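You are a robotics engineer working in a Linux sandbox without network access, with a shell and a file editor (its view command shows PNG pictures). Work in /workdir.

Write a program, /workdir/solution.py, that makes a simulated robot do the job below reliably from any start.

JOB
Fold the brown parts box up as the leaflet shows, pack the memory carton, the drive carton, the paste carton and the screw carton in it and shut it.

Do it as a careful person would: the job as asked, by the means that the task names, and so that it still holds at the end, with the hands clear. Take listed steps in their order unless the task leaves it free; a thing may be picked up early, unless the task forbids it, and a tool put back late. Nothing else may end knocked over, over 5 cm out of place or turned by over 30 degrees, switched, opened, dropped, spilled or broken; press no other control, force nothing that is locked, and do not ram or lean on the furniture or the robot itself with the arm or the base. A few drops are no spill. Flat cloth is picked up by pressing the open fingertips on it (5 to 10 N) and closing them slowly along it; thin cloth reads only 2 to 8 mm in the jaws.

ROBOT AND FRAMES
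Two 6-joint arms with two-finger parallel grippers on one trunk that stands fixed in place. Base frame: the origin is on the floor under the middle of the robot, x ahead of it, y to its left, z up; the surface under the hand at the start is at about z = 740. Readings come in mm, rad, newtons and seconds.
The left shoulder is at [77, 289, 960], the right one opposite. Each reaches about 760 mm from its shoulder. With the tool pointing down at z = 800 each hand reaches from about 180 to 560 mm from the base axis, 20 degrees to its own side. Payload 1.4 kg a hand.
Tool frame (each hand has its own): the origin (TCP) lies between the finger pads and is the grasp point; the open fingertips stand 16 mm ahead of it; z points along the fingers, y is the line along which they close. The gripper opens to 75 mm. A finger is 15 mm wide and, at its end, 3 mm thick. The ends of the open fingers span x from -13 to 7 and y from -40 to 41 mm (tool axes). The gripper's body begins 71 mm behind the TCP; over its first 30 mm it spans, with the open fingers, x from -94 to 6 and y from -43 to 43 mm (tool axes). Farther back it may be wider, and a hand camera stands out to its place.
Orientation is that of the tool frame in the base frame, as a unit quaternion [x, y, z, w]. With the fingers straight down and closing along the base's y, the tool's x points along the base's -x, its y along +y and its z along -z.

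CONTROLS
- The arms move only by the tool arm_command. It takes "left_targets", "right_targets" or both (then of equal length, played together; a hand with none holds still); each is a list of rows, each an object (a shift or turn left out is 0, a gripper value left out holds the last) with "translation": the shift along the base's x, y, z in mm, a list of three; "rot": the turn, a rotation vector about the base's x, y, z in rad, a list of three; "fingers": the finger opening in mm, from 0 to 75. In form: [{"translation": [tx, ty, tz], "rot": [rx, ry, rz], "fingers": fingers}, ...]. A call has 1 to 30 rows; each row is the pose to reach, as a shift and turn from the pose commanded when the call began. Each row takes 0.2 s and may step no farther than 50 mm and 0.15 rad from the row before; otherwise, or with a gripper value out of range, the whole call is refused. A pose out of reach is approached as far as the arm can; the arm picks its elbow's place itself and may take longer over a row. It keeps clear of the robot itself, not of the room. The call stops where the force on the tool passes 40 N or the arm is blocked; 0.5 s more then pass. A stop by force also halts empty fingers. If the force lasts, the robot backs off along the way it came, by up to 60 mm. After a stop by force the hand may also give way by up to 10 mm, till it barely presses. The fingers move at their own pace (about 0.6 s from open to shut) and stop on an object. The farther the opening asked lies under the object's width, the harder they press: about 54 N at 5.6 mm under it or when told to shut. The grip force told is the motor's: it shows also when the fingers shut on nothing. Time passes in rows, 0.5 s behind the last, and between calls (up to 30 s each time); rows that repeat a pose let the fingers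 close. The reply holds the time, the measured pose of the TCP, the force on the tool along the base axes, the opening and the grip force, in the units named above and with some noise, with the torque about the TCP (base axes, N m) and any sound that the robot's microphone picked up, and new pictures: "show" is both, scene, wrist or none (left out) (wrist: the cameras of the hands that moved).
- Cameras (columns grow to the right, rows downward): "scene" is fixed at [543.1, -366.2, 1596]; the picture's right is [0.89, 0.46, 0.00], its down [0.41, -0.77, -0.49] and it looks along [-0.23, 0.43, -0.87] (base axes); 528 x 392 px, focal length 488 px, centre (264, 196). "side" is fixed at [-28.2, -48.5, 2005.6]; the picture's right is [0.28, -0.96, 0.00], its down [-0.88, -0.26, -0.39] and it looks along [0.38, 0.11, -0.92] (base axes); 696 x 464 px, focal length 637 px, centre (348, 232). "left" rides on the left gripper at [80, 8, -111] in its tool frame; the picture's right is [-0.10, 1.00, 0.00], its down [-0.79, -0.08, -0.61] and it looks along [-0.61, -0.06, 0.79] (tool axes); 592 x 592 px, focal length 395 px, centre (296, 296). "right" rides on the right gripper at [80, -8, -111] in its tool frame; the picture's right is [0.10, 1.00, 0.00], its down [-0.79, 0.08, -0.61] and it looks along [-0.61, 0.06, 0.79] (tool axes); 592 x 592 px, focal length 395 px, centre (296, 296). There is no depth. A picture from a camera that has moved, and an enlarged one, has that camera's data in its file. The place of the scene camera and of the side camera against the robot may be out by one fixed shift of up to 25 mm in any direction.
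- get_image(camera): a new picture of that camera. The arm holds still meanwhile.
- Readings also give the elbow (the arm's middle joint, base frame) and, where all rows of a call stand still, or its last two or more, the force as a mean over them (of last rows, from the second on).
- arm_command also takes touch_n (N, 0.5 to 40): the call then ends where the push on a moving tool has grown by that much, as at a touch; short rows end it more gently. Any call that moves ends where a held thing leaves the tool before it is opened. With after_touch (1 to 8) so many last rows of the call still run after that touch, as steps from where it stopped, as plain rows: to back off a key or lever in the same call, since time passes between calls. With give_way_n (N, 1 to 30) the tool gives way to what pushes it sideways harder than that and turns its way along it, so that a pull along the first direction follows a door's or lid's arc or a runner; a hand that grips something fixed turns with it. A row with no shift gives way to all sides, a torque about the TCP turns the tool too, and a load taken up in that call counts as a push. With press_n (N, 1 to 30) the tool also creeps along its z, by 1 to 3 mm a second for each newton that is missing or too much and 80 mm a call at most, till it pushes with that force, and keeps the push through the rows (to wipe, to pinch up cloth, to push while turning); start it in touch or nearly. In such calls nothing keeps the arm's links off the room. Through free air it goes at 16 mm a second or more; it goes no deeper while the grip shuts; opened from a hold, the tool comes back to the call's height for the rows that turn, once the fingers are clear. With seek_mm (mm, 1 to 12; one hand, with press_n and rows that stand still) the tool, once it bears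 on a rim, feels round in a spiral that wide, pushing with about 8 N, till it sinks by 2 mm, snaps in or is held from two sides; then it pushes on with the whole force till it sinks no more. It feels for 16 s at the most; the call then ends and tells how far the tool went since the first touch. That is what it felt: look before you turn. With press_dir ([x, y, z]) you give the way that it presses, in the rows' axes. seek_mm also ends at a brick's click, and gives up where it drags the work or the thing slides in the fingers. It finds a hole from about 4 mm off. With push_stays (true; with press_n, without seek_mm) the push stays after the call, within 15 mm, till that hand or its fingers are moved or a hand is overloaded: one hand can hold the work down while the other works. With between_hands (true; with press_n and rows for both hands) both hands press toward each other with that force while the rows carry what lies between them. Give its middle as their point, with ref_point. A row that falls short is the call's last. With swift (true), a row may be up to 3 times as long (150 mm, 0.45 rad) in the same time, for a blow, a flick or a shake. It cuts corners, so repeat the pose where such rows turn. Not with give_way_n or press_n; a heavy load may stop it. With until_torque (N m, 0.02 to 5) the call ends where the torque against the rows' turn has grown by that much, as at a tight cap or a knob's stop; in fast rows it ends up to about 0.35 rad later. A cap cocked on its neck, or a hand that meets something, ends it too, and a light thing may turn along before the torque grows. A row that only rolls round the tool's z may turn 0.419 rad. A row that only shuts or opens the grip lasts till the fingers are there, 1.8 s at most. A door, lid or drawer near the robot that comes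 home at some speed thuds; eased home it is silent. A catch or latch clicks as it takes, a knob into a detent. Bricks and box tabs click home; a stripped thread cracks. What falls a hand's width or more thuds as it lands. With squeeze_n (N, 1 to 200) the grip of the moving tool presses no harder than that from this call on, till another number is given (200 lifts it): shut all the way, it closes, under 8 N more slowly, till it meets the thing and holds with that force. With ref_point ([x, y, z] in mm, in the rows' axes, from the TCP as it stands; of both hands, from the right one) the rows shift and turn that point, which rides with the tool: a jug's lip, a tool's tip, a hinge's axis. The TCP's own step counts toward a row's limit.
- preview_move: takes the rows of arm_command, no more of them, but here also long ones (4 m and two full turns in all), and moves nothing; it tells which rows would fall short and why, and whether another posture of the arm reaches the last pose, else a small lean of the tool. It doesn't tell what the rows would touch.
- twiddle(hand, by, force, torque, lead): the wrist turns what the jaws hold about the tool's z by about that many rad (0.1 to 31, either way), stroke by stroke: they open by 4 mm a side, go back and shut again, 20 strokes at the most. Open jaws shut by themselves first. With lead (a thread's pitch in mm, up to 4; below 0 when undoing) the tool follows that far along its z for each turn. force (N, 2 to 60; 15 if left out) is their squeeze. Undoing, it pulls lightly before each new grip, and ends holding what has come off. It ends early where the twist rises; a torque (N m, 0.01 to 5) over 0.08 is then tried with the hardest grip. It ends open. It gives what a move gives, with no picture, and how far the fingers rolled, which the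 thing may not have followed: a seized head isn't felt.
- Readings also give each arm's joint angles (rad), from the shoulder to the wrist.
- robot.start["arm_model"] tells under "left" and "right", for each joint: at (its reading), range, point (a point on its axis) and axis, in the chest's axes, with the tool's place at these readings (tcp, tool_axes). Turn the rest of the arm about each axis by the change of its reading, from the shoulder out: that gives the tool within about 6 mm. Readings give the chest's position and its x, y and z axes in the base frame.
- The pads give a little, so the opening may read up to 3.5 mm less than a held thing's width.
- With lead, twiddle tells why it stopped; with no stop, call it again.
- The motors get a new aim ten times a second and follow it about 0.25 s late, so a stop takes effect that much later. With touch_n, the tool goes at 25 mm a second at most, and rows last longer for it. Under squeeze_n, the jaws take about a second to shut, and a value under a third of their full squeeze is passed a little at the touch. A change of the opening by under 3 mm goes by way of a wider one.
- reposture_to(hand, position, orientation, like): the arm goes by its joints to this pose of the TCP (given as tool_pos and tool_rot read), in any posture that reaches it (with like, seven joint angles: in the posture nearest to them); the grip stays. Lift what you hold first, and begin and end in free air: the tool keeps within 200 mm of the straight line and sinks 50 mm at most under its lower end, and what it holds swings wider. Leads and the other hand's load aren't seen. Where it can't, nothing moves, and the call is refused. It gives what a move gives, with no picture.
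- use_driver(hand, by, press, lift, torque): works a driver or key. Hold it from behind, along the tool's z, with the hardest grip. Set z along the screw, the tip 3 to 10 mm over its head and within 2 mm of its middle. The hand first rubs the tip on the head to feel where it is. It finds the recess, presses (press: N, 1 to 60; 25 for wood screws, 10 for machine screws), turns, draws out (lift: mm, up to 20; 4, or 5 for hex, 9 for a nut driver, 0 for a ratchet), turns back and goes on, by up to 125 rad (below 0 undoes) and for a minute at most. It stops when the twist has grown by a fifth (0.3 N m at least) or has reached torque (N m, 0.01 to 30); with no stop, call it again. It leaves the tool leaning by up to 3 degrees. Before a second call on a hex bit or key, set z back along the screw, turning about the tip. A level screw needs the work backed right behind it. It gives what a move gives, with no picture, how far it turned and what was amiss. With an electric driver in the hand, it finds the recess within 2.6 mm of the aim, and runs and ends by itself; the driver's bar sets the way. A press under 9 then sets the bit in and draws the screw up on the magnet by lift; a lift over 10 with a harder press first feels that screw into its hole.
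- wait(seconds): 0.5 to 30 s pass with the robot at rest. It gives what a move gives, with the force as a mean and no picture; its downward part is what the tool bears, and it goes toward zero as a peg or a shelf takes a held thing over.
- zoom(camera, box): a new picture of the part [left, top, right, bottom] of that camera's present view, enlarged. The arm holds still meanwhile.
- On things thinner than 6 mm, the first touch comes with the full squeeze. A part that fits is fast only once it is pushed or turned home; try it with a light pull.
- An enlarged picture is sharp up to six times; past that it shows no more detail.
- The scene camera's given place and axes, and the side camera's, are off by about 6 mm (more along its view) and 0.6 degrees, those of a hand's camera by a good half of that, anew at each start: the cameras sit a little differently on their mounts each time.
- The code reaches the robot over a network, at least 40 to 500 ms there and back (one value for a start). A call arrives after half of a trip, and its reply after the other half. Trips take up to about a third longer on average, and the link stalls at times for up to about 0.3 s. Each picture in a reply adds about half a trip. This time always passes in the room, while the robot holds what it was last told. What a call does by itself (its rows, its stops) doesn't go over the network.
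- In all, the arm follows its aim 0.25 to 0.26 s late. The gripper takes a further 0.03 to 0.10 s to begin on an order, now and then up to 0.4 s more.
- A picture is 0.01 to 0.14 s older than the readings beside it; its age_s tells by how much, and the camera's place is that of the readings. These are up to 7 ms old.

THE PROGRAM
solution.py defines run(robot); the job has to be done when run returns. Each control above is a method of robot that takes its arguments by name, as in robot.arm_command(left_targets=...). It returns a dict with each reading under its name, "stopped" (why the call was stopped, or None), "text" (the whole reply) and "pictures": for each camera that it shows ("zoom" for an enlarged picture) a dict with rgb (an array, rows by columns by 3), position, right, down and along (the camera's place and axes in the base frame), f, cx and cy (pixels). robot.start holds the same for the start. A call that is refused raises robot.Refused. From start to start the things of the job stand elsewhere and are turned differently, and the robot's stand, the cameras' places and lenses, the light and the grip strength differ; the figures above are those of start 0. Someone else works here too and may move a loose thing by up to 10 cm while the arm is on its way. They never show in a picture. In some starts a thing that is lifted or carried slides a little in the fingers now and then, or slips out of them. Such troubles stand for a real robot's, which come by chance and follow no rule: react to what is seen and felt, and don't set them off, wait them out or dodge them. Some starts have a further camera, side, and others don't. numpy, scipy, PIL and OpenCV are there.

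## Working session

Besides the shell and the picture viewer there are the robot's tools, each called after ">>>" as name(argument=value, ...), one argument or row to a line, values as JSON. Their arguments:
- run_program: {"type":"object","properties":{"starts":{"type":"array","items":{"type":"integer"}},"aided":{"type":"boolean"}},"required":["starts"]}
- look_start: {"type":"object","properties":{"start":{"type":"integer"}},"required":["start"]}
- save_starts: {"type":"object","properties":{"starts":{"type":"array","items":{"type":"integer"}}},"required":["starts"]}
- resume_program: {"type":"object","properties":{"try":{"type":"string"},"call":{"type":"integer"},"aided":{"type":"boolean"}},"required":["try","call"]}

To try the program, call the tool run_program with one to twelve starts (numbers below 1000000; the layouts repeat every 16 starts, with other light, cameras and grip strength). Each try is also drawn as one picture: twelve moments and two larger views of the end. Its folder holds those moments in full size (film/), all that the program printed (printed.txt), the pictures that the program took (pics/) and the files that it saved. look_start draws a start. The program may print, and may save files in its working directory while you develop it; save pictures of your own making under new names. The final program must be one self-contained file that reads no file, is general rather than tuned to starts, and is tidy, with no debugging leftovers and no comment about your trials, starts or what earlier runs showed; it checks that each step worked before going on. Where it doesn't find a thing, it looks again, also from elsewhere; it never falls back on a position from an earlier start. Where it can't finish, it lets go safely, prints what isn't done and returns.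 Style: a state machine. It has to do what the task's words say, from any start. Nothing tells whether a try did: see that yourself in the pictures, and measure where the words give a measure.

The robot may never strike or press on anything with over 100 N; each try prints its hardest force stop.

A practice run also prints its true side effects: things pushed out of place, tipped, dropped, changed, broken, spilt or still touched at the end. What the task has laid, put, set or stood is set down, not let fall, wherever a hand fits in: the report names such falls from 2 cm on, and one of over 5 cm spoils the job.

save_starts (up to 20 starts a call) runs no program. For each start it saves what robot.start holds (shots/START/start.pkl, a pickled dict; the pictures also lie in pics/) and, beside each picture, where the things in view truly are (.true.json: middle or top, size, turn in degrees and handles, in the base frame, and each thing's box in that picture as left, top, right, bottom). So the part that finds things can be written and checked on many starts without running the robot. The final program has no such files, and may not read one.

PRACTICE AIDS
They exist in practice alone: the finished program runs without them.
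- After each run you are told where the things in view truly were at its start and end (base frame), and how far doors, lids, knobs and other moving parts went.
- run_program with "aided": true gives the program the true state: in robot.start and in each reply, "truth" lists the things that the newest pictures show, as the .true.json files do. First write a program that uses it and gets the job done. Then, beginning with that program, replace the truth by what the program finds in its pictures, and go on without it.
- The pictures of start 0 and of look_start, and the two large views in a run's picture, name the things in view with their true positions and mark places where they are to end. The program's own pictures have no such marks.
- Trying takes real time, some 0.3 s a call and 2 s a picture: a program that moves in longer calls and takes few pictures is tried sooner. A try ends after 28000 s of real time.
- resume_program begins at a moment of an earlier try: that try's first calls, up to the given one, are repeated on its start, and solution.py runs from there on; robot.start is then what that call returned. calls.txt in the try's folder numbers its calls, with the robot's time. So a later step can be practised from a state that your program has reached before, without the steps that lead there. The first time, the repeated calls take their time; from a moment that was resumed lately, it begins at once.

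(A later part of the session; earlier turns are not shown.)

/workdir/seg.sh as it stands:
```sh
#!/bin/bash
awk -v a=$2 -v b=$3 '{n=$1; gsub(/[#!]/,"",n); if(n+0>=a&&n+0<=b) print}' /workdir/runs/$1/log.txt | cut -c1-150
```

>>> run_program(
  starts=[49,51,54,55,57,58,62],
  aided=true,
)

```text
start 49: the program ran to its end; ended at 126 s after 86 calls; force stops 0; side effects: none; picture: runs/073_start49/film.png
truly, at the start (base frame, mm): brown parts box middle [425.0, 198.0, 741.0], turned -12.0 degrees; memory carton middle [630.0, -162.0, 749.0], turned 116.0 degrees; brown parts box inside top [425.0, 200.0, 743.0], turned -12.0 degrees; drive carton middle [386.0, -157.0, 749.0], turned -82.0 degrees; paste carton middle [380.0, -68.0, 750.0], turned 5.0 degrees; screw carton middle [463.0, -50.0, 750.0], turned -73.0 degrees; thumb screw middle [333.0, -550.0, 789.0], turned -90.0 degrees; red shroud middle [375.0, -470.0, 787.0], turned -90.0 degrees; black fan middle [375.0, -506.0, 775.0], turned -90.0 degrees; thumb screw middle [417.0, -550.0, 789.0], turned -90.0 degrees; black fan middle [375.0, -434.0, 775.0], turned -90.0 degrees; thumb screw middle [333.0, -390.0, 789.0], turned -90.0 degrees; graphics card middle [371.0, -467.0, 766.0], turned -90.0 degrees; thumb screw middle [417.0, -390.0, 789.0], turned -90.0 degrees; brown parts box left front ear middle [296.0, 126.0, 741.0], turned to -0.0 degrees (shut 90.0, open 0.0); brown parts box left side middle [316.0, 221.0, 741.0], turned to 0.0 degrees (shut 90.0, open 0.0)
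truly, at the end (base frame, mm): brown parts box middle [425.0, 198.0, 741.0], turned -12.0 degrees; memory carton middle [630.0, -162.0, 749.0], turned 116.0 degrees; brown parts box inside top [425.0, 200.0, 743.0], turned -12.0 degrees; drive carton middle [386.0, -157.0, 749.0], turned -82.0 degrees; paste carton middle [380.0, -68.0, 750.0], turned 5.0 degrees; screw carton middle [463.0, -50.0, 750.0], turned -73.0 degrees; brown parts box left side middle [316.0, 221.0, 741.0], turned to 0.0 degrees (shut 90.0, open 0.0); brown parts box left back ear middle [336.0, 315.0, 741.0], turned to 0.0 degrees (shut 90.0, open 0.0); brown parts box left front ear middle [296.0, 126.0, 741.0], turned to -0.0 degrees (shut 90.0, open 0.0); brown parts box back wall middle [445.0, 292.0, 741.0], turned to -0.0 degrees (shut 90.0, open 0.0); brown parts box left lid wing middle [366.0, 405.0, 741.0], turned to 0.0 degrees (shut 90.0, open 0.0); yellow tray middle [355.0, -280.0, 752.0], turned -90.0 degrees; brown parts box front wall middle [405.0, 104.0, 741.0], turned to -0.0 degrees (shut 90.0, open 0.0); brown parts box inner wall middle [393.0, 50.0, 741.0], turned to -0.0 degrees (shut 90.0, open 0.0); brown parts box lid middle [464.0, 381.0, 741.0], turned to -0.0 degrees (shut 90.0, open 0.0); brown parts box wall top middle [399.0, 76.0, 741.0], turned to -0.0 degrees (shut 90.0, open 0.0)
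truly, parts that move: brown parts box left front ear turns from 90 (shut) to 0 (open) degrees: -0 at the start, -0 to -0 on the way, -0 at the end; brown parts box left side turns from 90 (shut) to 0 (open) degrees: 0 at the start, 0 to 0 on the way, 0 at the end; brown parts box front wall turns from 90 (shut) to 0 (open) degrees: -0 at the start, -0 to -0 on the way, -0 at the end; brown parts box wall top turns from 90 (shut) to 0 (open) degrees: -0 at the start, -0 to -0 on the way, -0 at the end; brown parts box inner wall turns from 90 (shut) to 0 (open) degrees: -0 at the start, -0 to -0 on the way, -0 at the end; brown parts box left back ear turns from 90 (shut) to 0 (open) degrees: 0 at the start, 0 to 0 on the way, 0 at the end; brown parts box back wall turns from 90 (shut) to 0 (open) degrees: -0 at the start, -0 to -0 on the way, -0 at the end; brown parts box left lid wing turns from 90 (shut) to 0 (open) degrees: 0 at the start, 0 to 0 on the way, 0 at the end

start 51: the program ran to its end; ended at 1129 s after 603 calls; force stops 0; side effects: parcel on the floor; picture: runs/073_start51/film.png
truly, at the start (base frame, mm): brown parts box middle [459.0, 149.0, 741.0], turned -1.0 degrees; memory carton middle [562.0, -151.0, 749.0], turned 95.0 degrees; brown parts box inside top [459.0, 151.0, 743.0], turned -1.0 degrees; drive carton middle [674.0, -203.0, 749.0], turned 27.0 degrees; paste carton middle [597.0, -272.0, 750.0], turned 3.0 degrees; screw carton middle [416.0, -141.0, 750.0], turned 48.0 degrees; brown parts box left side middle [347.0, 151.0, 741.0], turned to -0.0 degrees (shut 90.0, open 0.0); brown parts box left front ear middle [346.0, 53.0, 741.0], turned to -0.0 degrees (shut 90.0, open 0.0); brown parts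 box left back ear middle [349.0, 247.0, 741.0], turned to 0.0 degrees (shut 90.0, open 0.0); brown parts box front wall middle [457.0, 53.0, 741.0], turned to -0.0 degrees (shut 90.0, open 0.0); yellow tray middle [455.0, -330.0, 752.0], turned -90.0 degrees; brown parts box wall top middle [457.0, 25.0, 741.0], turned to -0.0 degrees (shut 90.0, open 0.0); brown parts box inner wall middle [457.0, -2.0, 741.0], turned to 0.0 degrees (shut 90.0, open 0.0); brown parts box back wall middle [460.0, 246.0, 741.0], turned to -0.0 degrees (shut 90.0, open 0.0); brown parts box left lid wing middle [361.0, 341.0, 741.0], turned to 0.0 degrees (shut 90.0, open 0.0); thumb screw middle [517.0, -440.0, 789.0], turned -90.0 degrees
truly, at the end (base frame, mm): brown parts box middle [225.0, 124.0, 39.0], turned 125.0 degrees; memory carton middle [287.0, 111.0, 25.0], turned 125.0 degrees; brown parts box inside top [225.0, 123.0, 41.0], turned 125.0 degrees; drive carton middle [484.0, -208.0, 749.0], turned -151.0 degrees; paste carton middle [597.0, -272.0, 750.0], turned 3.0 degrees; screw carton middle [501.0, -290.0, 750.0], turned 10.0 degrees; yellow tray middle [456.0, -357.0, 752.0], turned -100.0 degrees; thumb screw middle [433.0, -440.0, 789.0], turned -90.0 degrees; cracked fan middle [565.0, -335.0, 747.0], turned -82.0 degrees; thumb screw middle [517.0, -440.0, 789.0], turned -90.0 degrees
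truly, parts that move: brown parts box left side turns from 90 (shut) to 0 (open) degrees: -0 at the start, -0 to 147.7 on the way, 91.4 at the end; brown parts box left front ear turns from 90 (shut) to 0 (open) degrees: -0 at the start, -32.4 to 151.8 on the way, 89.6 at the end; brown parts box left back ear turns from 90 (shut) to 0 (open) degrees: 0 at the start, -28.1 to 158.9 on the way, 88.3 at the end; brown parts box front wall turns from 90 (shut) to 0 (open) degrees: -0 at the start, -0.2 to 90.5 on the way, 89.5 at the end; brown parts box wall top turns from 90 (shut) to 0 (open) degrees: -0 at the start, -0 to 98 on the way, 80.6 at the end; brown parts box inner wall turns from 90 (shut) to 0 (open) degrees: 0 at the start, 0 to 110.6 on the way, 98.4 at the end; brown parts box back wall turns from 90 (shut) to 0 (open) degrees: -0 at the start, -0.3 to 90.5 on the way, 44.4 at the end; brown parts box left lid wing turns from 90 (shut) to 0 (open) degrees: 0 at the start, 0 to 163.8 on the way, 96.5 at the end

start 54: the program ran to its end; ended at 1184 s after 691 calls; force stops 0; side effects: none; picture: runs/073_start54/film.png
truly, at the start (base frame, mm): brown parts box middle [504.0, 215.0, 741.0], turned -1.0 degrees; memory carton middle [578.0, -2.0, 749.0], turned -85.0 degrees; brown parts box inside top [504.0, 217.0, 743.0], turned -1.0 degrees; drive carton middle [429.0, -104.0, 749.0], turned 42.0 degrees; paste carton middle [681.0, -44.0, 750.0], turned 170.0 degrees; screw carton middle [702.0, -162.0, 750.0], turned 10.0 degrees; brown parts box left side middle [393.0, 217.0, 741.0], turned to 0.0 degrees (shut 90.0, open 0.0); brown parts box left back ear middle [395.0, 313.0, 741.0], turned to 0.0 degrees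 (shut 90.0, open 0.0); brown parts box left front ear middle [391.0, 120.0, 741.0], turned to -0.0 degrees (shut 90.0, open 0.0); brown parts box back wall middle [506.0, 312.0, 741.0], turned to -0.0 degrees (shut 90.0, open 0.0); yellow tray middle [455.0, -230.0, 752.0], turned -90.0 degrees; brown parts box left lid wing middle [407.0, 407.0, 741.0], turned to 0.0 degrees (shut 90.0, open 0.0); brown parts box front wall middle [502.0, 119.0, 741.0], turned to -0.0 degrees (shut 90.0, open 0.0); thumb screw middle [433.0, -340.0, 789.0], turned -90.0 degrees; brown parts box wall top middle [502.0, 91.0, 741.0], turned to -0.0 degrees (shut 90.0, open 0.0); brown parts box lid middle [508.0, 403.0, 741.0], turned to -0.0 degrees (shut 90.0, open 0.0)
truly, at the end (base frame, mm): brown parts box middle [440.0, 52.0, 741.0], turned -2.0 degrees; memory carton middle [469.0, 75.0, 752.0], turned 179.0 degrees; brown parts box inside top [440.0, 54.0, 743.0], turned -2.0 degrees; drive carton middle [402.0, 84.0, 752.0], turned 89.0 degrees; paste carton middle [419.0, 29.0, 753.0], turned 180.0 degrees; screw carton middle [573.0, -148.0, 750.0], turned 178.0 degrees; brown parts box lid flap middle [445.0, 212.0, 910.0], turned to 57.8 degrees (shut 90.0, open 0.0); brown parts box left lid wing middle [364.0, 179.0, 846.0], turned to 96.8 degrees (shut 90.0, open 0.0); brown parts box lid middle [445.0, 190.0, 835.0], turned to 16.4 degrees (shut 90.0, open 0.0); brown parts box wall top middle [438.0, -16.0, 791.0], turned to 81.6 degrees (shut 90.0, open 0.0); brown parts box left front ear middle [380.0, -14.0, 767.0], turned to 89.6 degrees (shut 90.0, open 0.0); brown parts box left back ear middle [383.0, 122.0, 767.0], turned to 91.4 degrees (shut 90.0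, open 0.0); brown parts box right lid wing middle [524.0, 173.0, 846.0], turned to 97.2 degrees (shut 90.0, open 0.0); brown parts box front wall middle [437.0, -19.0, 766.0], turned to 89.5 degrees (shut 90.0, open 0.0); brown parts box inner wall middle [438.0, -12.0, 767.0], turned to 97.4 degrees (shut 90.0, open 0.0); brown parts box left side middle [353.0, 55.0, 766.0], turned to 88.8 degrees (shut 90.0, open 0.0)
truly, parts that move: brown parts box left side turns from 90 (shut) to 0 (open) degrees: 0 at the start, 0 to 147.3 on the way, 88.8 at the end; brown parts box left back ear turns from 90 (shut) to 0 (open) degrees: 0 at the start, -26.6 to 158.9 on the way, 91.4 at the end; brown parts box left front ear turns from 90 (shut) to 0 (open) degrees: -0 at the start, -30.5 to 150.8 on the way, 89.6 at the end; brown parts box back wall turns from 90 (shut) to 0 (open) degrees: -0 at the start, -0.9 to 90.5 on the way, 45 at the end; brown parts box left lid wing turns from 90 (shut) to 0 (open) degrees: 0 at the start, 0 to 166.4 on the way, 96.8 at the end; brown parts box front wall turns from 90 (shut) to 0 (open) degrees: -0 at the start, -0.2 to 90.2 on the way, 89.5 at the end; brown parts box wall top turns from 90 (shut) to 0 (open) degrees: -0 at the start, -0.1 to 98 on the way, 81.6 at the end; brown parts box lid turns from 90 (shut) to 0 (open) degrees: -0 at the start, -2.3 to 35 on the way, 16.4 at the end

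start 55: the program ran to its end; ended at 829 s after 469 calls; force stops 0; side effects: none; picture: runs/073_start55/film.png
truly, at the start (base frame, mm): brown parts box middle [470.0, 292.0, 741.0], turned -2.0 degrees; memory carton middle [410.0, -62.0, 749.0], turned 116.0 degrees; brown parts box inside top [470.0, 294.0, 743.0], turned -2.0 degrees; drive carton middle [405.0, 80.0, 749.0], turned 30.0 degrees; paste carton middle [587.0, 46.0, 750.0], turned 2.0 degrees; screw carton middle [567.0, -95.0, 750.0], turned 63.0 degrees; thumb screw middle [383.0, -450.0, 789.0], turned -90.0 degrees; thumb screw middle [383.0, -290.0, 789.0], turned -90.0 degrees; brown parts box left side middle [359.0, 297.0, 741.0], turned to 0.0 degrees (shut 90.0, open 0.0); red shroud middle [425.0, -370.0, 787.0], turned -90.0 degrees; black fan middle [425.0, -406.0, 775.0], turned -90.0 degrees; brown parts box left front ear middle [355.0, 199.0, 741.0], turned to -0.0 degrees (shut 90.0, open 0.0); black fan middle [425.0, -334.0, 775.0], turned -90.0 degrees; graphics card middle [421.0, -367.0, 766.0], turned -90.0 degrees; thumb screw middle [467.0, -450.0, 789.0], turned -90.0 degrees; brown parts box left back ear middle [363.0, 392.0, 741.0], turned to 0.0 degrees (shut 90.0, open 0.0)
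truly, at the end (base frame, mm): brown parts box middle [438.0, 163.0, 741.0], turned -2.0 degrees; memory carton middle [361.0, -79.0, 749.0], turned 179.0 degrees; brown parts box inside top [438.0, 164.0, 743.0], turned -2.0 degrees; drive carton middle [565.0, -251.0, 749.0], turned 89.0 degrees; paste carton middle [462.0, -79.0, 750.0], turned -1.0 degrees; screw carton middle [567.0, -95.0, 750.0], turned 63.0 degrees; brown parts box left back ear middle [381.0, 233.0, 767.0], turned to 90.6 degrees (shut 90.0, open 0.0); brown parts box left side middle [351.0, 166.0, 766.0], turned to 88.8 degrees (shut 90.0, open 0.0); yellow tray middle [405.0, -180.0, 752.0], turned -90.0 degrees; thumb screw middle [383.0, -290.0, 789.0], turned -90.0 degrees; brown parts box left lid wing middle [345.0, 357.0, 742.0], turned to 0.0 degrees (shut 90.0, open 0.0); brown parts box back wall middle [442.0, 259.0, 742.0], turned to 0.2 degrees (shut 90.0, open 0.0); brown parts box left front ear middle [377.0, 97.0, 767.0], turned to 89.6 degrees (shut 90.0, open 0.0); brown parts box wall top middle [435.0, 94.0, 791.0], turned to 81.3 degrees (shut 90.0, open 0.0); brown parts box right back ear middle [500.0, 228.0, 767.0], turned to 90.1 degrees (shut 90.0, open 0.0); brown parts box lid middle [445.0, 350.0, 742.0], turned to -0.2 degrees (shut 90.0, open 0.0)
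truly, parts that move: brown parts box left side turns from 90 (shut) to 0 (open) degrees: 0 at the start, 0 to 147.1 on the way, 88.8 at the end; brown parts box left front ear turns from 90 (shut) to 0 (open) degrees: -0 at the start, -29.4 to 152.4 on the way, 89.6 at the end; brown parts box left back ear turns from 90 (shut) to 0 (open) degrees: 0 at the start, -26.6 to 157.1 on the way, 90.6 at the end; brown parts box front wall turns from 90 (shut) to 0 (open) degrees: -0 at the start, -0.3 to 90.5 on the way, 89.5 at the end; brown parts box back wall turns from 90 (shut) to 0 (open) degrees: -0 at the start, -0 to 0.3 on the way, 0.2 at the end; brown parts box wall top turns from 90 (shut) to 0 (open) degrees: -0 at the start, -0 to 98.1 on the way, 81.3 at the end; brown parts box inner wall turns from 90 (shut) to 0 (open) degrees: -0 at the start, -0 to 108.1 on the way, 97.8 at the end; brown parts box right side turns from 90 (shut) to 0 (open) degrees: 0 at the start, 0 to 147.5 on the way, 88.8 at the end

start 57: the program ran to its end; ended at 757 s after 419 calls; force stops 0; side effects: none; picture: runs/073_start57/film.png
truly, at the start (base frame, mm): brown parts box middle [435.0, 215.0, 741.0], turned 8.0 degrees; memory carton middle [308.0, 13.0, 749.0], turned 118.0 degrees; brown parts box inside top [434.0, 217.0, 743.0], turned 8.0 degrees; drive carton middle [399.0, -25.0, 749.0], turned -86.0 degrees; paste carton middle [490.0, -35.0, 750.0], turned -128.0 degrees; screw carton middle [554.0, -127.0, 750.0], turned 116.0 degrees; yellow tray middle [355.0, -180.0, 752.0], turned -90.0 degrees; thumb screw middle [333.0, -290.0, 789.0], turned -90.0 degrees; thumb screw middle [417.0, -290.0, 789.0], turned -90.0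 degrees; cracked fan middle [465.0, -185.0, 747.0], turned -82.0 degrees; brown parts box left side middle [325.0, 200.0, 741.0], turned to 0.0 degrees (shut 90.0, open 0.0); brown parts box left front ear middle [338.0, 104.0, 741.0], turned to -0.0 degrees (shut 90.0, open 0.0); black fan middle [375.0, -334.0, 775.0], turned -90.0 degrees; brown parts box left back ear middle [312.0, 295.0, 741.0], turned to 0.0 degrees (shut 90.0, open 0.0); brown parts box front wall middle [448.0, 120.0, 741.0], turned to -0.0 degrees (shut 90.0, open 0.0); brown parts box wall top middle [451.0, 92.0, 741.0], turned to -0.0 degrees (shut 90.0, open 0.0)
truly, at the end (base frame, mm): brown parts box middle [395.0, 144.0, 741.0], turned 2.0 degrees; memory carton middle [506.0, -244.0, 749.0], turned 0.0 degrees; brown parts box inside top [395.0, 145.0, 743.0], turned 2.0 degrees; drive carton middle [310.0, -86.0, 749.0], turned 180.0 degrees; paste carton middle [453.0, -94.0, 750.0], turned 180.0 degrees; screw carton middle [554.0, -127.0, 750.0], turned 116.0 degrees; brown parts box left back ear middle [333.0, 210.0, 767.0], turned to 89.9 degrees (shut 90.0, open 0.0); brown parts box left side middle [308.0, 140.0, 766.0], turned to 88.8 degrees (shut 90.0, open 0.0); yellow tray middle [355.0, -180.0, 752.0], turned -90.0 degrees; thumb screw middle [333.0, -290.0, 789.0], turned -90.0 degrees; brown parts box left lid wing middle [287.0, 330.0, 742.0], turned to 0.1 degrees (shut 90.0, open 0.0); brown parts box back wall middle [391.0, 240.0, 742.0], turned to 0.2 degrees (shut 90.0, open 0.0); brown parts box right back ear middle [452.0, 214.0, 767.0], turned to 90.9 degrees (shut 90.0, open 0.0); brown parts box lid middle [388.0, 331.0, 742.0], turned to -0.3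 degrees (shut 90.0, open 0.0); thumb screw middle [417.0, -290.0, 789.0], turned -90.0 degrees; brown parts box wall top middle [397.0, 75.0, 791.0], turned to 81.2 degrees (shut 90.0, open 0.0)
truly, parts that move: brown parts box left side turns from 90 (shut) to 0 (open) degrees: 0 at the start, 0 to 147.3 on the way, 88.8 at the end; brown parts box left front ear turns from 90 (shut) to 0 (open) degrees: -0 at the start, -30.2 to 152.9 on the way, 89.6 at the end; brown parts box left back ear turns from 90 (shut) to 0 (open) degrees: 0 at the start, -26.6 to 155.7 on the way, 89.9 at the end; brown parts box front wall turns from 90 (shut) to 0 (open) degrees: -0 at the start, -0.2 to 90.4 on the way, 89.5 at the end; brown parts box wall top turns from 90 (shut) to 0 (open) degrees: -0 at the start, -0.1 to 97.8 on the way, 81.2 at the end; brown parts box back wall turns from 90 (shut) to 0 (open) degrees: -0 at the start, -0 to 0.5 on the way, 0.2 at the end; brown parts box left lid wing turns from 90 (shut) to 0 (open) degrees: 0 at the start, 0 to 0.1 on the way, 0.1 at the end; brown parts box right side turns from 90 (shut) to 0 (open) degrees: 0 at the start, 0 to 147.4 on the way, 88.8 at the end

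start 58: the program ran to its end; ended at 774 s after 445 calls; force stops 0; side effects: none; picture: runs/073_start58/film.png
truly, at the start (base frame, mm): brown parts box middle [424.0, 255.0, 741.0], turned 21.0 degrees; memory carton middle [305.0, -34.0, 749.0], turned 63.0 degrees; brown parts box inside top [424.0, 257.0, 743.0], turned 21.0 degrees; drive carton middle [414.0, -43.0, 749.0], turned -150.0 degrees; paste carton middle [578.0, 6.0, 750.0], turned -7.0 degrees; screw carton middle [347.0, 51.0, 750.0], turned 163.0 degrees; thumb screw middle [333.0, -450.0, 789.0], turned -90.0 degrees; red shroud middle [375.0, -370.0, 787.0], turned -90.0 degrees; black fan middle [375.0, -406.0, 775.0], turned -90.0 degrees; thumb screw middle [333.0, -290.0, 789.0], turned -90.0 degrees; thumb screw middle [417.0, -450.0, 789.0], turned -90.0 degrees; black fan middle [375.0, -334.0, 775.0], turned -90.0 degrees; brown parts box left side middle [320.0, 216.0, 741.0], turned to 0.0 degrees (shut 90.0, open 0.0); graphics card middle [371.0, -367.0, 766.0], turned -90.0 degrees; thumb screw middle [417.0, -290.0, 789.0], turned -90.0 degrees; brown parts box left front ear middle [355.0, 125.0, 741.0], turned to -0.0 degrees (shut 90.0, open 0.0)
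truly, at the end (base frame, mm): brown parts box middle [396.0, 156.0, 741.0], turned 2.0 degrees; memory carton middle [307.0, -79.0, 749.0], turned -1.0 degrees; brown parts box inside top [396.0, 158.0, 743.0], turned 2.0 degrees; drive carton middle [416.0, -77.0, 749.0], turned 179.0 degrees; paste carton middle [481.0, -117.0, 750.0], turned 30.0 degrees; screw carton middle [495.0, -248.0, 750.0], turned 0.0 degrees; brown parts box left back ear middle [330.0, 221.0, 771.0], turned to 92.9 degrees (shut 90.0, open 0.0); brown parts box left side middle [305.0, 153.0, 766.0], turned to 79.1 degrees (shut 90.0, open 0.0); yellow tray middle [355.0, -180.0, 752.0], turned -90.0 degrees; brown parts box back wall middle [393.0, 252.0, 742.0], turned to 0.1 degrees (shut 90.0, open 0.0); brown parts box left lid wing middle [289.0, 343.0, 742.0], turned to 0.1 degrees (shut 90.0, open 0.0); thumb screw middle [333.0, -290.0, 789.0], turned -90.0 degrees; brown parts box right back ear middle [459.0, 226.0, 772.0], turned to 90.7 degrees (shut 90.0, open 0.0); brown parts box lid middle [389.0, 343.0, 742.0], turned to -0.1 degrees (shut 90.0, open 0.0); brown parts box left front ear middle [336.0, 87.0, 771.0], turned to 92.4 degrees (shut 90.0, open 0.0); thumb screw middle [417.0, -290.0, 789.0], turned -90.0 degrees
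truly, parts that move: brown parts box left side turns from 90 (shut) to 0 (open) degrees: 0 at the start, 0 to 147 on the way, 79.1 at the end; brown parts box left front ear turns from 90 (shut) to 0 (open) degrees: -0 at the start, -29 to 155.2 on the way, 92.4 at the end; brown parts box left back ear turns from 90 (shut) to 0 (open) degrees: 0 at the start, -26.8 to 157.7 on the way, 92.9 at the end; brown parts box front wall turns from 90 (shut) to 0 (open) degrees: -0 at the start, -0.2 to 0.3 on the way, 0 at the end; brown parts box back wall turns from 90 (shut) to 0 (open) degrees: -0 at the start, -0 to 0.3 on the way, 0.1 at the end; brown parts box wall top turns from 90 (shut) to 0 (open) degrees: -0 at the start, -0.1 to 15.8 on the way, 2.1 at the end; brown parts box inner wall turns from 90 (shut) to 0 (open) degrees: -0 at the start, -0 to 19.4 on the way, 5.3 at the end; brown parts box left lid wing turns from 90 (shut) to 0 (open) degrees: 0 at the start, 0 to 0.2 on the way, 0.1 at the end

start 62: the program ran to its end; ended at 724 s after 404 calls; force stops 0; side effects: none; picture: runs/073_start62/film.png
truly, at the start (base frame, mm): brown parts box middle [393.0, 107.0, 741.0], turned 16.0 degrees; memory carton middle [365.0, -139.0, 749.0], turned -69.0 degrees; brown parts box inside top [392.0, 108.0, 743.0], turned 16.0 degrees; drive carton middle [461.0, -161.0, 749.0], turned -144.0 degrees; paste carton middle [653.0, -88.0, 750.0], turned -156.0 degrees; screw carton middle [567.0, -104.0, 750.0], turned 167.0 degrees; brown parts box left side middle [286.0, 75.0, 741.0], turned to 0.0 degrees (shut 90.0, open 0.0); brown parts box left back ear middle [259.0, 167.0, 741.0], turned to 0.0 degrees (shut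 90.0, open 0.0); brown parts box back wall middle [365.0, 199.0, 741.0], turned to -0.0 degrees (shut 90.0, open 0.0); brown parts box left front ear middle [314.0, -18.0, 741.0], turned to -0.0 degrees (shut 90.0, open 0.0); brown parts box front wall middle [420.0, 14.0, 741.0], turned to -0.0 degrees (shut 90.0, open 0.0); brown parts box wall top middle [428.0, -12.0, 741.0], turned to -0.0 degrees (shut 90.0, open 0.0); brown parts box inner wall middle [436.0, -39.0, 741.0], turned to -0.0 degrees (shut 90.0, open 0.0); yellow tray middle [355.0, -280.0, 752.0], turned -90.0 degrees; brown parts box right side middle [499.0, 138.0, 741.0], turned to 0.0 degrees (shut 90.0, open 0.0); brown parts box left lid wing middle [242.0, 261.0, 741.0], turned to 0.0 degrees (shut 90.0, open 0.0)
truly, at the end (base frame, mm): brown parts box middle [396.0, 164.0, 741.0], turned 2.0 degrees; memory carton middle [365.0, -139.0, 749.0], turned -69.0 degrees; brown parts box inside top [395.0, 166.0, 743.0], turned 2.0 degrees; drive carton middle [461.0, -161.0, 749.0], turned -144.0 degrees; paste carton middle [653.0, -88.0, 750.0], turned -156.0 degrees; screw carton middle [567.0, -104.0, 750.0], turned 167.0 degrees; brown parts box left back ear middle [333.0, 229.0, 767.0], turned to 92.0 degrees (shut 90.0, open 0.0); brown parts box left side middle [309.0, 160.0, 766.0], turned to 88.8 degrees (shut 90.0, open 0.0); brown parts box back wall middle [392.0, 260.0, 742.0], turned to 0.2 degrees (shut 90.0, open 0.0); brown parts box right back ear middle [452.0, 234.0, 767.0], turned to 91.3 degrees (shut 90.0, open 0.0); brown parts box left lid wing middle [288.0, 350.0, 742.0], turned to 0.1 degrees (shut 90.0, open 0.0); brown parts box wall top middle [398.0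, 95.0, 791.0], turned to 81.5 degrees (shut 90.0, open 0.0); brown parts box lid middle [388.0, 351.0, 742.0], turned to -0.2 degrees (shut 90.0, open 0.0); brown parts box left front ear middle [340.0, 93.0, 767.0], turned to 89.6 degrees (shut 90.0, open 0.0); brown parts box inner wall middle [398.0, 99.0, 767.0], turned to 97.6 degrees (shut 90.0, open 0.0); brown parts box front wall middle [398.0, 92.0, 766.0], turned to 89.5 degrees (shut 90.0, open 0.0)
truly, parts that move: brown parts box left side turns from 90 (shut) to 0 (open) degrees: 0 at the start, 0 to 147 on the way, 88.8 at the end; brown parts box left back ear turns from 90 (shut) to 0 (open) degrees: 0 at the start, -25.8 to 159.4 on the way, 92 at the end; brown parts box back wall turns from 90 (shut) to 0 (open) degrees: -0 at the start, -0 to 0.4 on the way, 0.2 at the end; brown parts box left front ear turns from 90 (shut) to 0 (open) degrees: -0 at the start, -29.1 to 152.2 on the way, 89.6 at the end; brown parts box front wall turns from 90 (shut) to 0 (open) degrees: -0 at the start, -0.3 to 90.5 on the way, 89.5 at the end; brown parts box wall top turns from 90 (shut) to 0 (open) degrees: -0 at the start, -0.1 to 98 on the way, 81.5 at the end; brown parts box inner wall turns from 90 (shut) to 0 (open) degrees: -0 at the start, -0 to 101.7 on the way, 97.6 at the end; brown parts box right side turns from 90 (shut) to 0 (open) degrees: 0 at the start, 0 to 147.5 on the way, 88.8 at the end
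```

```bash
cd /workdir; ./sum.sh 073
```

```text
== 073_start49 [!#24 right hand out of reach, approached as far as the arm can: row 5 (row 5: th] [W: a move of the right hand was cut short] [!#25 right hand out of reach, approached as far as the arm can: row 2 (row 2: th] 30fi:@426,194,-12 [!#52 right hand out of reach, approached as far as the arm can: row 5 (row 5: th] [W: a move of the right hand was cut short] [!#53 right hand out of reach, approached as far as the arm can: row 2 (row 2: th] 58fi: [!#80 right hand out of reach, approached as far as the arm can: row 5 (row 5: th] [W: a move of the right hand was cut short] [!#81 right hand out of reach, approached as far as the arm can: row 2 (row 2: th] 86fi: [Not done: find the things, clear room fo] [mem 202 cpu 6.400024657] 126 s q 0.47 0.48
== 073_start51 44fi:@459,150,-0 55la:@439,150,-1 91me: 106lo:WT6~4 123lo:LS15~13,LB-5~0 137lo:RS8 155ra:LS86,LF-16,LB-12 173ra:RS88,RF-15,RB-14 189fo:LS79,LB92 205fo:RS79,RB90 221fo:LF89 237fo:RF96 259ra:LS88,RS88,FW21~29,IW25~5 [!#275 heard: click, click] 283ro:LF82~90,RF83,FW90,WT72~80,IW94~99 294br:LF90,RF90,WT81,IW98,@439,49,-0 309lo:LW12 323lo:RW9 337lo:FL9~12 355cr:LW95 373cr:RW98 391cr:FL58 408ra:BW27,LW99 423ra:BW45,LID18,LW95 438pa: 453pa: 469pa:LB93,~(0,3,0) 484pa:~(-0,3,0) 499pa:~(-0,3,0) 514pa:~(0,3,0) [W: the fingers missed the screw carton] 524pa:~(-0,3,0) 549pa:LB96~90,~(-0,3,0) 563pa:RB86,LW104~96,@403,-63,16,~(-36,146,4) [!#570 the right wrist leant on something, up to 5 N] [!#571 the right wrist leant on something, up to 6 N] [W: the drive carton isn't where it was put] 578pa:BW54~44,FL49,LW96,@277,27,-12,~(35,133,-55) [!#587 heard: thud] 603pa:BW44,LID14,@158,108,14,~(-66,-17,-111) [Not done: pack the drive carton, pack th] [mem 284 cpu 79.468893122] 1128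 s q -0.14 0.57
== 073_start54 45fi:@505,215,-1 58cl: 69la:@443,159,-4 85la:@437,150,-1 122me: 136lo:WT8~3 151lo:LS20~13,LF-3~-0,LB-5~0 165lo:RS11 183ra:LS86,LF-14,LB-12 201ra:RS88,RF-14,RB-13 217fo:LS80,LB90 233fo:RS79,LB94,RB89~91 249fo:LF86 265fo:RF96,IW0~5 287ra:LS88,RS89,LB90,FW21,IW25~7,WT0 311ro:LF82~90,RF83,FW90,WT72,IW68~103 [!#317 heard: click, click] 323lo:WT72~80,IW68~99 334br:LF90,RF90,WT81,IW98,@437,55,-0 349lo:LW14 363lo: 378lo:RW13 393lo:FL12~15 411cr:LW97 429cr:RW99 447cr:FL60~58 464ra:BW26 479ra:BW45,LID18 494pa: 509pa: 524pa:~(-0,3,-0) [W: the paste carton isn't where it was put] 537pa:~(-0,3,-0) 560pa:~(-0,4,-0) 583pa:~(-0,3,-0) 606pa:~(-0,3,-0) 631pa:~(0,3,-0) 654pa:~(-0,4,-0) 669pa:~(-1,3,-0) 684pa:~(-0,3,-0) [W: the screw carton isn't where it was] 691pa:~(-1,3,-0) [Not done: pack the paste carton, pack th] [mem 256 cpu 64.229402988] 1183 s q 0.39 0.57
== 073_start55 44fi:@470,291,-2 [W: the fingers missed the memory carton] 54cl: 79cl: 94cl: 110cl: 121la:@446,183,-2 132la:@437,155,-3 168me: 182lo:WT8,IW0~5 199lo:LS12~9,LB-3~0 216lo:RS10,RF-4 234ra:LS86,LF-13,LB-12 252ra:RS88,RF-13,RB-12 268fo:LS80,LB90 284fo:RS79,RB90 300fo:LF0~88 316fo:LF0~91 332fo:LF94~91 348fo:RF97 370ra:LS87,RS90,FW24,IW22~8,WT0 [!#380 stopped in row 3 (right hand): the held thing left the tool; the commanded] [!#387 heard: click, click] 397ro:LF82~90,RF81,FW89,WT55~80,IW78 421ro: 445ro: 469ro: [Not done: roll in the inner wall, lock t] [mem 246 cpu 42.129043155] 829 s q 0.38 0.62
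== 073_start57 45fi:@435,220,8 60cl: 75cl: 90cl: 101la:@397,155,6 117la:@397,150,2 154me: 168lo:WT6 184lo:LS14 198lo:RS11 216ra:LS88,LF-14,LB-11 234ra:RS88,RF-13,RB-12 250fo:LS83~78,LB92 266fo:RS78,RB90 282fo:LF94~88 298fo:RF92 320ra:LS88,RS88,LB88,FW21,IW19~6 [!#327 stopped in row 10 (right hand): the held thing left the tool; the commande] [!#337 heard: click, click] 347ro:LF80,RF83,FW87,WT46~80,IW93 371ro: 395ro: 419ro: [Not done: roll in the inner wall, lock t] [mem 240 cpu 38.124348003] 756 s q 0.46 0.58
== 073_start58 45fi:@426,253,22 60cl: 75cl: 90cl: [W: the screw carton isn't where it was] 97cl: 114cl: 131cl: 148cl: 173cl: 184la:@397,164,18 200la:@400,153,5 216la:@398,151,1 252me: 266lo:WT7,IW0~5 283lo:LS16~13,LB3~0 297lo:RS13 315ra:LS88,LF-13,LB-12 333ra:RS88,RF-14,RB-11 349fo:LS82,LB0~92 365fo:LB95 381fo:RS77,RB90 397fo:LF4~89 413fo:LF5~92 429fo: 445fo: [Not done: fold in the left front ear, fo] [mem 249 cpu 34.208759796] 773 s q 0.40 0.57
== 073_start62 45fi:@391,100,17 56la:@395,147,18 72la:@391,148,7 88la:@393,149,2 125me: 139lo:WT8~3,@391,153,2 153lo:LS16~13,LF0~0 168lo:RS9,RB0~0 186ra:LS87,LF-13,LB-10 204ra:RS88,RF-14,RB-13 220fo:LS81,LB92 236fo:RS78,RB91 252fo:LF93~88 268fo:RF94 290ra:LS88,RS89,FW12,WT12~4,IW30~7 308ra:FW18,WT7 [!#324 heard: click, click] 332ro:LF82~90,RF104,FW89,WT78,IW62~99 356ro: 380ro: 404ro: [Not done: roll in the inner wall, lock t] [mem 239 cpu 39.617846476] 724 s q 0.38 0.54
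```

```bash
cd /workdir && for s in 51 54 55 58; do echo == $s; grep -h "^ c" runs/073_start$s/log.txt | tail -n +5 | sed 's/  true/ T/; s/,7[45][0-9],/,/'| tr -d '\n' | sed 's/ c#/ #/g'; echo; done; grep -m2 '!#' runs/073_start49/log.txt; ./seg.sh 073_start51 514 520;  ./seg.sh 073_start55 44 50
```

```text
== 51
 c edge 348.0 bench [436. 150.   0.] #423 transfer memor to (468,68,-1) y-1 l20 #425 memor (564,-153,96) 1.0 T (562,-151,95,0) #434 memor (477,70,178) 0.3 T (472,66,-1,0) #438 transfer memor to (467,68,179) y-1 l20 #440 memor (475,68,178) 0.4 T (472,66,-1,0) #449 memor (473,68,0) 0.4 T (468,64,-1,0) #453 transfer drive to (398,74,89) y89 l35 #455 drive (667,-207,27) 0.7 T (674,-203,27,0) #465 drive (405,86,92) 0.4 T (401,81,89,0) #469 transfer screw to (443,-200,30) y30 l10 #471 screw (415,-144,50) 0.5 T (416,-141,48,0) #480 screw (447,-202,32) 0.5 T (446,-198,29,0) #484 transfer screw to (395,-240,90) y90 l10 #486 screw (444,-200,30) 0.6 T (446,-198,29,0) #495 screw (398,-245,90) 0.4 T (398,-240,89,0) #499 transfer screw to (455,-220,0) y-0 l10 #501 screw (397,-244,88) 0.6 T (398,-240,89,0) #510 screw (460,-220,2) 0.5 T (460,-218,0,0) #514 transfer screw to (407,-190,90) y90 l10 #516 screw (458,-220,0) 0.6 T (460,-218,0,0) #534 drive (405,83,92) 0.4 T (401,81,89,0) #534 paste (597,-272,4) 0.9 T (597,-272,3,0) #534 screw (536,-219,0) 0.5 T (536,-216,-1,0) #534 transfer screw to (479,-200,0) y-0 l10 #536 screw (533,-218,0) 0.7 T (536,-216,-1,0) #545 screw (483,-202,2) 0.5 T (484,-200,-1,0) #549 drag drive to (395,-230,92) y53 l12 #551 drive (404,84,90) 0.4 T (401,81,89,0) #559 drive (395,-227,104) 0.6 T (394,-224,102,0) #563 transfer drive to (575,-200,270) y90 l10 #565 drive (392,-225,104) 0.6 T (394,-224,102,0) #574 drive None 1.8 T (582,-198,-86,0) #588 drive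 (581,-200,96) 0.4 T (582,-198,-86,0) #588 paste (597,-273,6) 0.9 T (597,-272,3,0) #588 screw (500,-290,12) 0.7 T (501,-290,10,0) #588 transfer drive to (479,-210,30) y30 l10 #590 drive (584,-199,96) 0.6 T (582,-198,-86,0) #599 drive (485,-212,32) 0.6 T (484,-208,-151,0)
== 54
 c edge 344.0 bench [436. 150.   0.] #45 drag memor to (511,-110,96) y35 l25 #47 memor (578,-5,96) 0.7 T (578,-2,-85,0) #54 memor (511,-104,96) 0.5 T (514,-104,-85,0) #479 transfer memor to (468,76,-2) y-2 l20 #481 memor (512,-107,96) 0.8 T (514,-104,-85,0) #490 memor (476,78,178) 0.6 T (473,75,179,0) #494 transfer memor to (468,77,178) y-2 l20 #496 memor (475,78,178) 0.4 T (473,75,179,0) #505 memor (469,77,178) 0.6 T (466,74,178,0) #509 transfer drive to (398,85,88) y88 l20 #511 drive (425,-107,42) 0.6 T (429,-104,42,0) #520 drive (403,90,90) 0.6 T (402,84,89,0) #524 drag paste to (583,-170,170) y27 l41 #526 paste (676,-50,170) 0.8 T (681,-44,170,0) #533 paste None 1.8 T (677,-43,170,0) #547 paste (671,-47,170) 0.7 T (677,-43,170,0) #547 screw (699,-159,12) 0.4 T (702,-162,10,0) #547 drag paste to (583,-170,170) y27 l41 #549 paste (670,-46,170) 0.9 T (677,-43,170,0) #556 paste None 1.8 T (670,-45,169,0) #570 paste (667,-45,168) 0.6 T (670,-45,169,0) #570 screw (700,-161,10) 0.4 T (702,-162,10,0) #570 drag paste to (583,-170,168) y28 l41 #572 paste (665,-48,168) 0.8 T (670,-45,169,0) #579 paste None 1.8 T (658,-53,169,0) #593 paste (653,-58,170) 0.6 T (658,-53,169,0) #593 screw (701,-161,10) 0.5 T (702,-162,10,0) #593 drag paste to (583,-170,170) y27 l35 #595 paste (653,-55,170) 0.6 T (658,-53,169,0) #602 paste None 1.8 T (636,-82,170,0) #616 paste (631,-86,171) 0.6 T (636,-82,170,0) #616 screw (702,-161,10) 0.4 T (702,-162,10,0) #616 transfer paste to (410,29,178) y-2 l28 #618 paste (631,-82,168)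 1.0 T (636,-82,170,0) #627 paste None 1.8 T (419,29,180,0) #641 paste (413,21,2) 0.9 T (419,29,180,0) #641 screw (701,-161,10) 0.4 T (702,-162,10,0) #641 drag screw to (559,-170,10) y17 l41 #643 screw (695,-166,9) 0.9 T (702,-162,10,0) #650 screw (567,-168,9) 0.7 T (570,-167,11,0) #654 transfer screw to (379,-180,90) y0 l10 #656 screw (569,-168,12) 0.5 T (570,-167,11,0) #665 screw (383,-180,88) 0.5 T (387,-181,89,0) #669 transfer screw to (571,-150,180) y90 l20 #671 screw (380,-183,92) 1.0 T (387,-181,89,0) #680 screw (571,-149,178) 0.6 T (573,-148,178,0) #684 transfer screw to (379,-200,90) y0 l20 #686 screw (588,-137,0) 0.4 T (573,-148,178,0)
== 55
 c edge 300.0 bench [436. 150.   0.] #44 transfer memor to (395,-80,0) y-0 l10 #46 memor (411,-60,117) 0.6 T (410,-62,116,0) #64 memor (340,-10,126) 0.4 T (339,-9,125,0) #64 drive (407,81,28) 0.7 T (405,80,30,0) #64 paste (587,44,3) 0.4 T (587,46,2,0) #64 screw (565,-94,64) 0.5 T (567,-95,63,0) #64 transfer memor to (359,-80,180) y-0 l0 #66 memor (338,-8,124) 0.6 T (339,-9,125,0) #75 memor (361,-77,0) 0.4 T (361,-79,179,0) #79 transfer paste to (455,-80,0) y-0 l35 #81 paste (584,46,2) 0.6 T (587,46,2,0) #90 paste (463,-80,178) 0.6 T (462,-79,-1,0) #94 transfer drive to (563,-250,90) y90 l10 #96 drive (406,81,32) 0.7 T (405,80,30,0) #106 drive (563,-255,88) 0.5 T (565,-251,89,0)
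== 58
 c edge 248.0 bench [393. 150.   0.] #45 transfer drive to (415,-80,0) y-0 l10 #47 drive (412,-45,32) 0.5 T (414,-43,-150,0) #56 drive (416,-76,0) 0.6 T (416,-77,179,0) #60 transfer memor to (307,-80,0) y-0 l10 #62 memor (305,-34,64) 0.4 T (305,-34,63,0) #71 memor (307,-77,0) 0.5 T (307,-79,-1,0) #75 transfer paste to (475,-120,210) y30 l28 #77 paste (575,5,172) 1.0 T (578,6,-7,0) #86 paste (480,-118,32) 0.5 T (481,-117,30,0) #90 transfer screw to (499,-250,180) y-0 l10 #92 screw None 1.8 T (347,51,163,0) #107 memor (304,-83,0) 0.5 T (307,-79,-1,0) #107 drive (417,-77,178) 0.6 T (416,-77,179,0) #107 paste (481,-117,32) 0.4 T (481,-117,30,0) #107 screw (350,50,164) 0.5 T (347,51,163,0) #107 transfer screw to (487,-250,0) y-0 l10 #109 screw None 1.8 T (347,51,163,0) #124 memor (305,-83,0) 0.5 T (307,-79,-1,0) #124 drive (418,-77,178) 0.5 T (416,-77,179,0) #124 paste (481,-117,32) 0.4 T (481,-117,30,0) #124 screw (350,50,165) 0.6 T (347,51,163,0) #124 transfer screw to (487,-250,180) y-0 l10 #126 screw None 1.8 T (347,51,163,0) #141 memor (305,-83,0) 0.5 T (307,-79,-1,0) #141 drive (418,-78,178) 0.5 T (416,-77,179,0) #141 paste (482,-117,32) 0.4 T (481,-117,30,0) #141 screw (350,51,164) 0.6 T (347,51,163,0) #141 transfer screw to (487,-250,0) y-0 l10 #143 screw None 1.8 T (347,51,163,0) #158 memor (304,-83,0) 0.5 T (307,-79,-1,0) #158 drive (417,-78,178) 0.5 T (416,-77,179,0) #158 paste (481,-117,32) 0.3 T (481,-117,30,0) #158 screw (350,50,164) 0.6 T (347,51,163,0) #158 transfer screw to (487,-250,0) y-0 l10 #160 screw (347,52,164) 0.6 T (347,51,163,0) #169 screw (492,-251,2) 0.6 T (495,-248,0,0)
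   !#24 right hand out of reach, approached as far as the arm can: row 5 (row 5: the arm would meet the other arm; short by 12.0 mm and 0.052 rad)
   !#25 right hand out of reach, approached as far as the arm can: row 2 (row 2: the arm would meet the other arm; short by 7.0 mm and 0.0 rad)
#514 968s pack the drive carton -> [438.7  45.9  -1.5] LS=90 RS=90 LF=90 RF=90 LB=93 RB=93 FW=90 WT=81 IW=98 BW=45 LID=18 FL=57 LW=95 RW=98 q0.51 t1 @
 #515 974s r tip(15.7,-264.6,110.3) lag(-2,1,-0) F(-4,-2,1) g51.9/0 dz0.1
 #516 T LF=90 RF=90 FW=90 WT=81 IW=98 LID=16 FL=56 LW=96 (438,43,741,-2,0)
 #517 975s r tip(27.6,-264.1,68.0) lag(1,2,1) F(1,1,1) g51.9/0 dz0.3
 #518 977s r tip(26.9,-265.8,8.2) lag(0,-0,2) F(1,1,2) g51.9/0 dz0.2
 #519 980s r tip(26.9,-265.8,7.8) lag(0,-0,1) F(1,-0,0) g0.0/0 dz0.0
 #520 981s r tip(26.0,-266.3,21.4) lag(-1,-0,-1) F(0,0,-3) g0.0/0 dz0.0
#44 58s find the things -> [470.3 290.7  -2.2]  q0.38 t0 
 #45 61s r tip(-38.9,-363.1,110.1) lag(2,1,-0) F(-4,-3,0) g56.4/0 dz-0.2
 #46 T (470,292,741,-2,0)
 #47 62s r tip(-45.1,-352.6,66.8) lag(1,-0,0) F(1,-1,2) g56.4/0 dz-0.2
 #48 64s r tip(-45.3,-352.1,8.4) lag(1,0,2) F(2,1,2) g56.4/0 dz-0.3
 #49 67s r tip(-46.0,-352.5,7.0) lag(0,-0,0) F(1,1,0) g0.0/0 dz-0.0
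 #50 68s r tip(-45.8,-353.2,19.0) lag(0,-1,-3) F(1,-1,-3) g0.0/0 dz0.0
```

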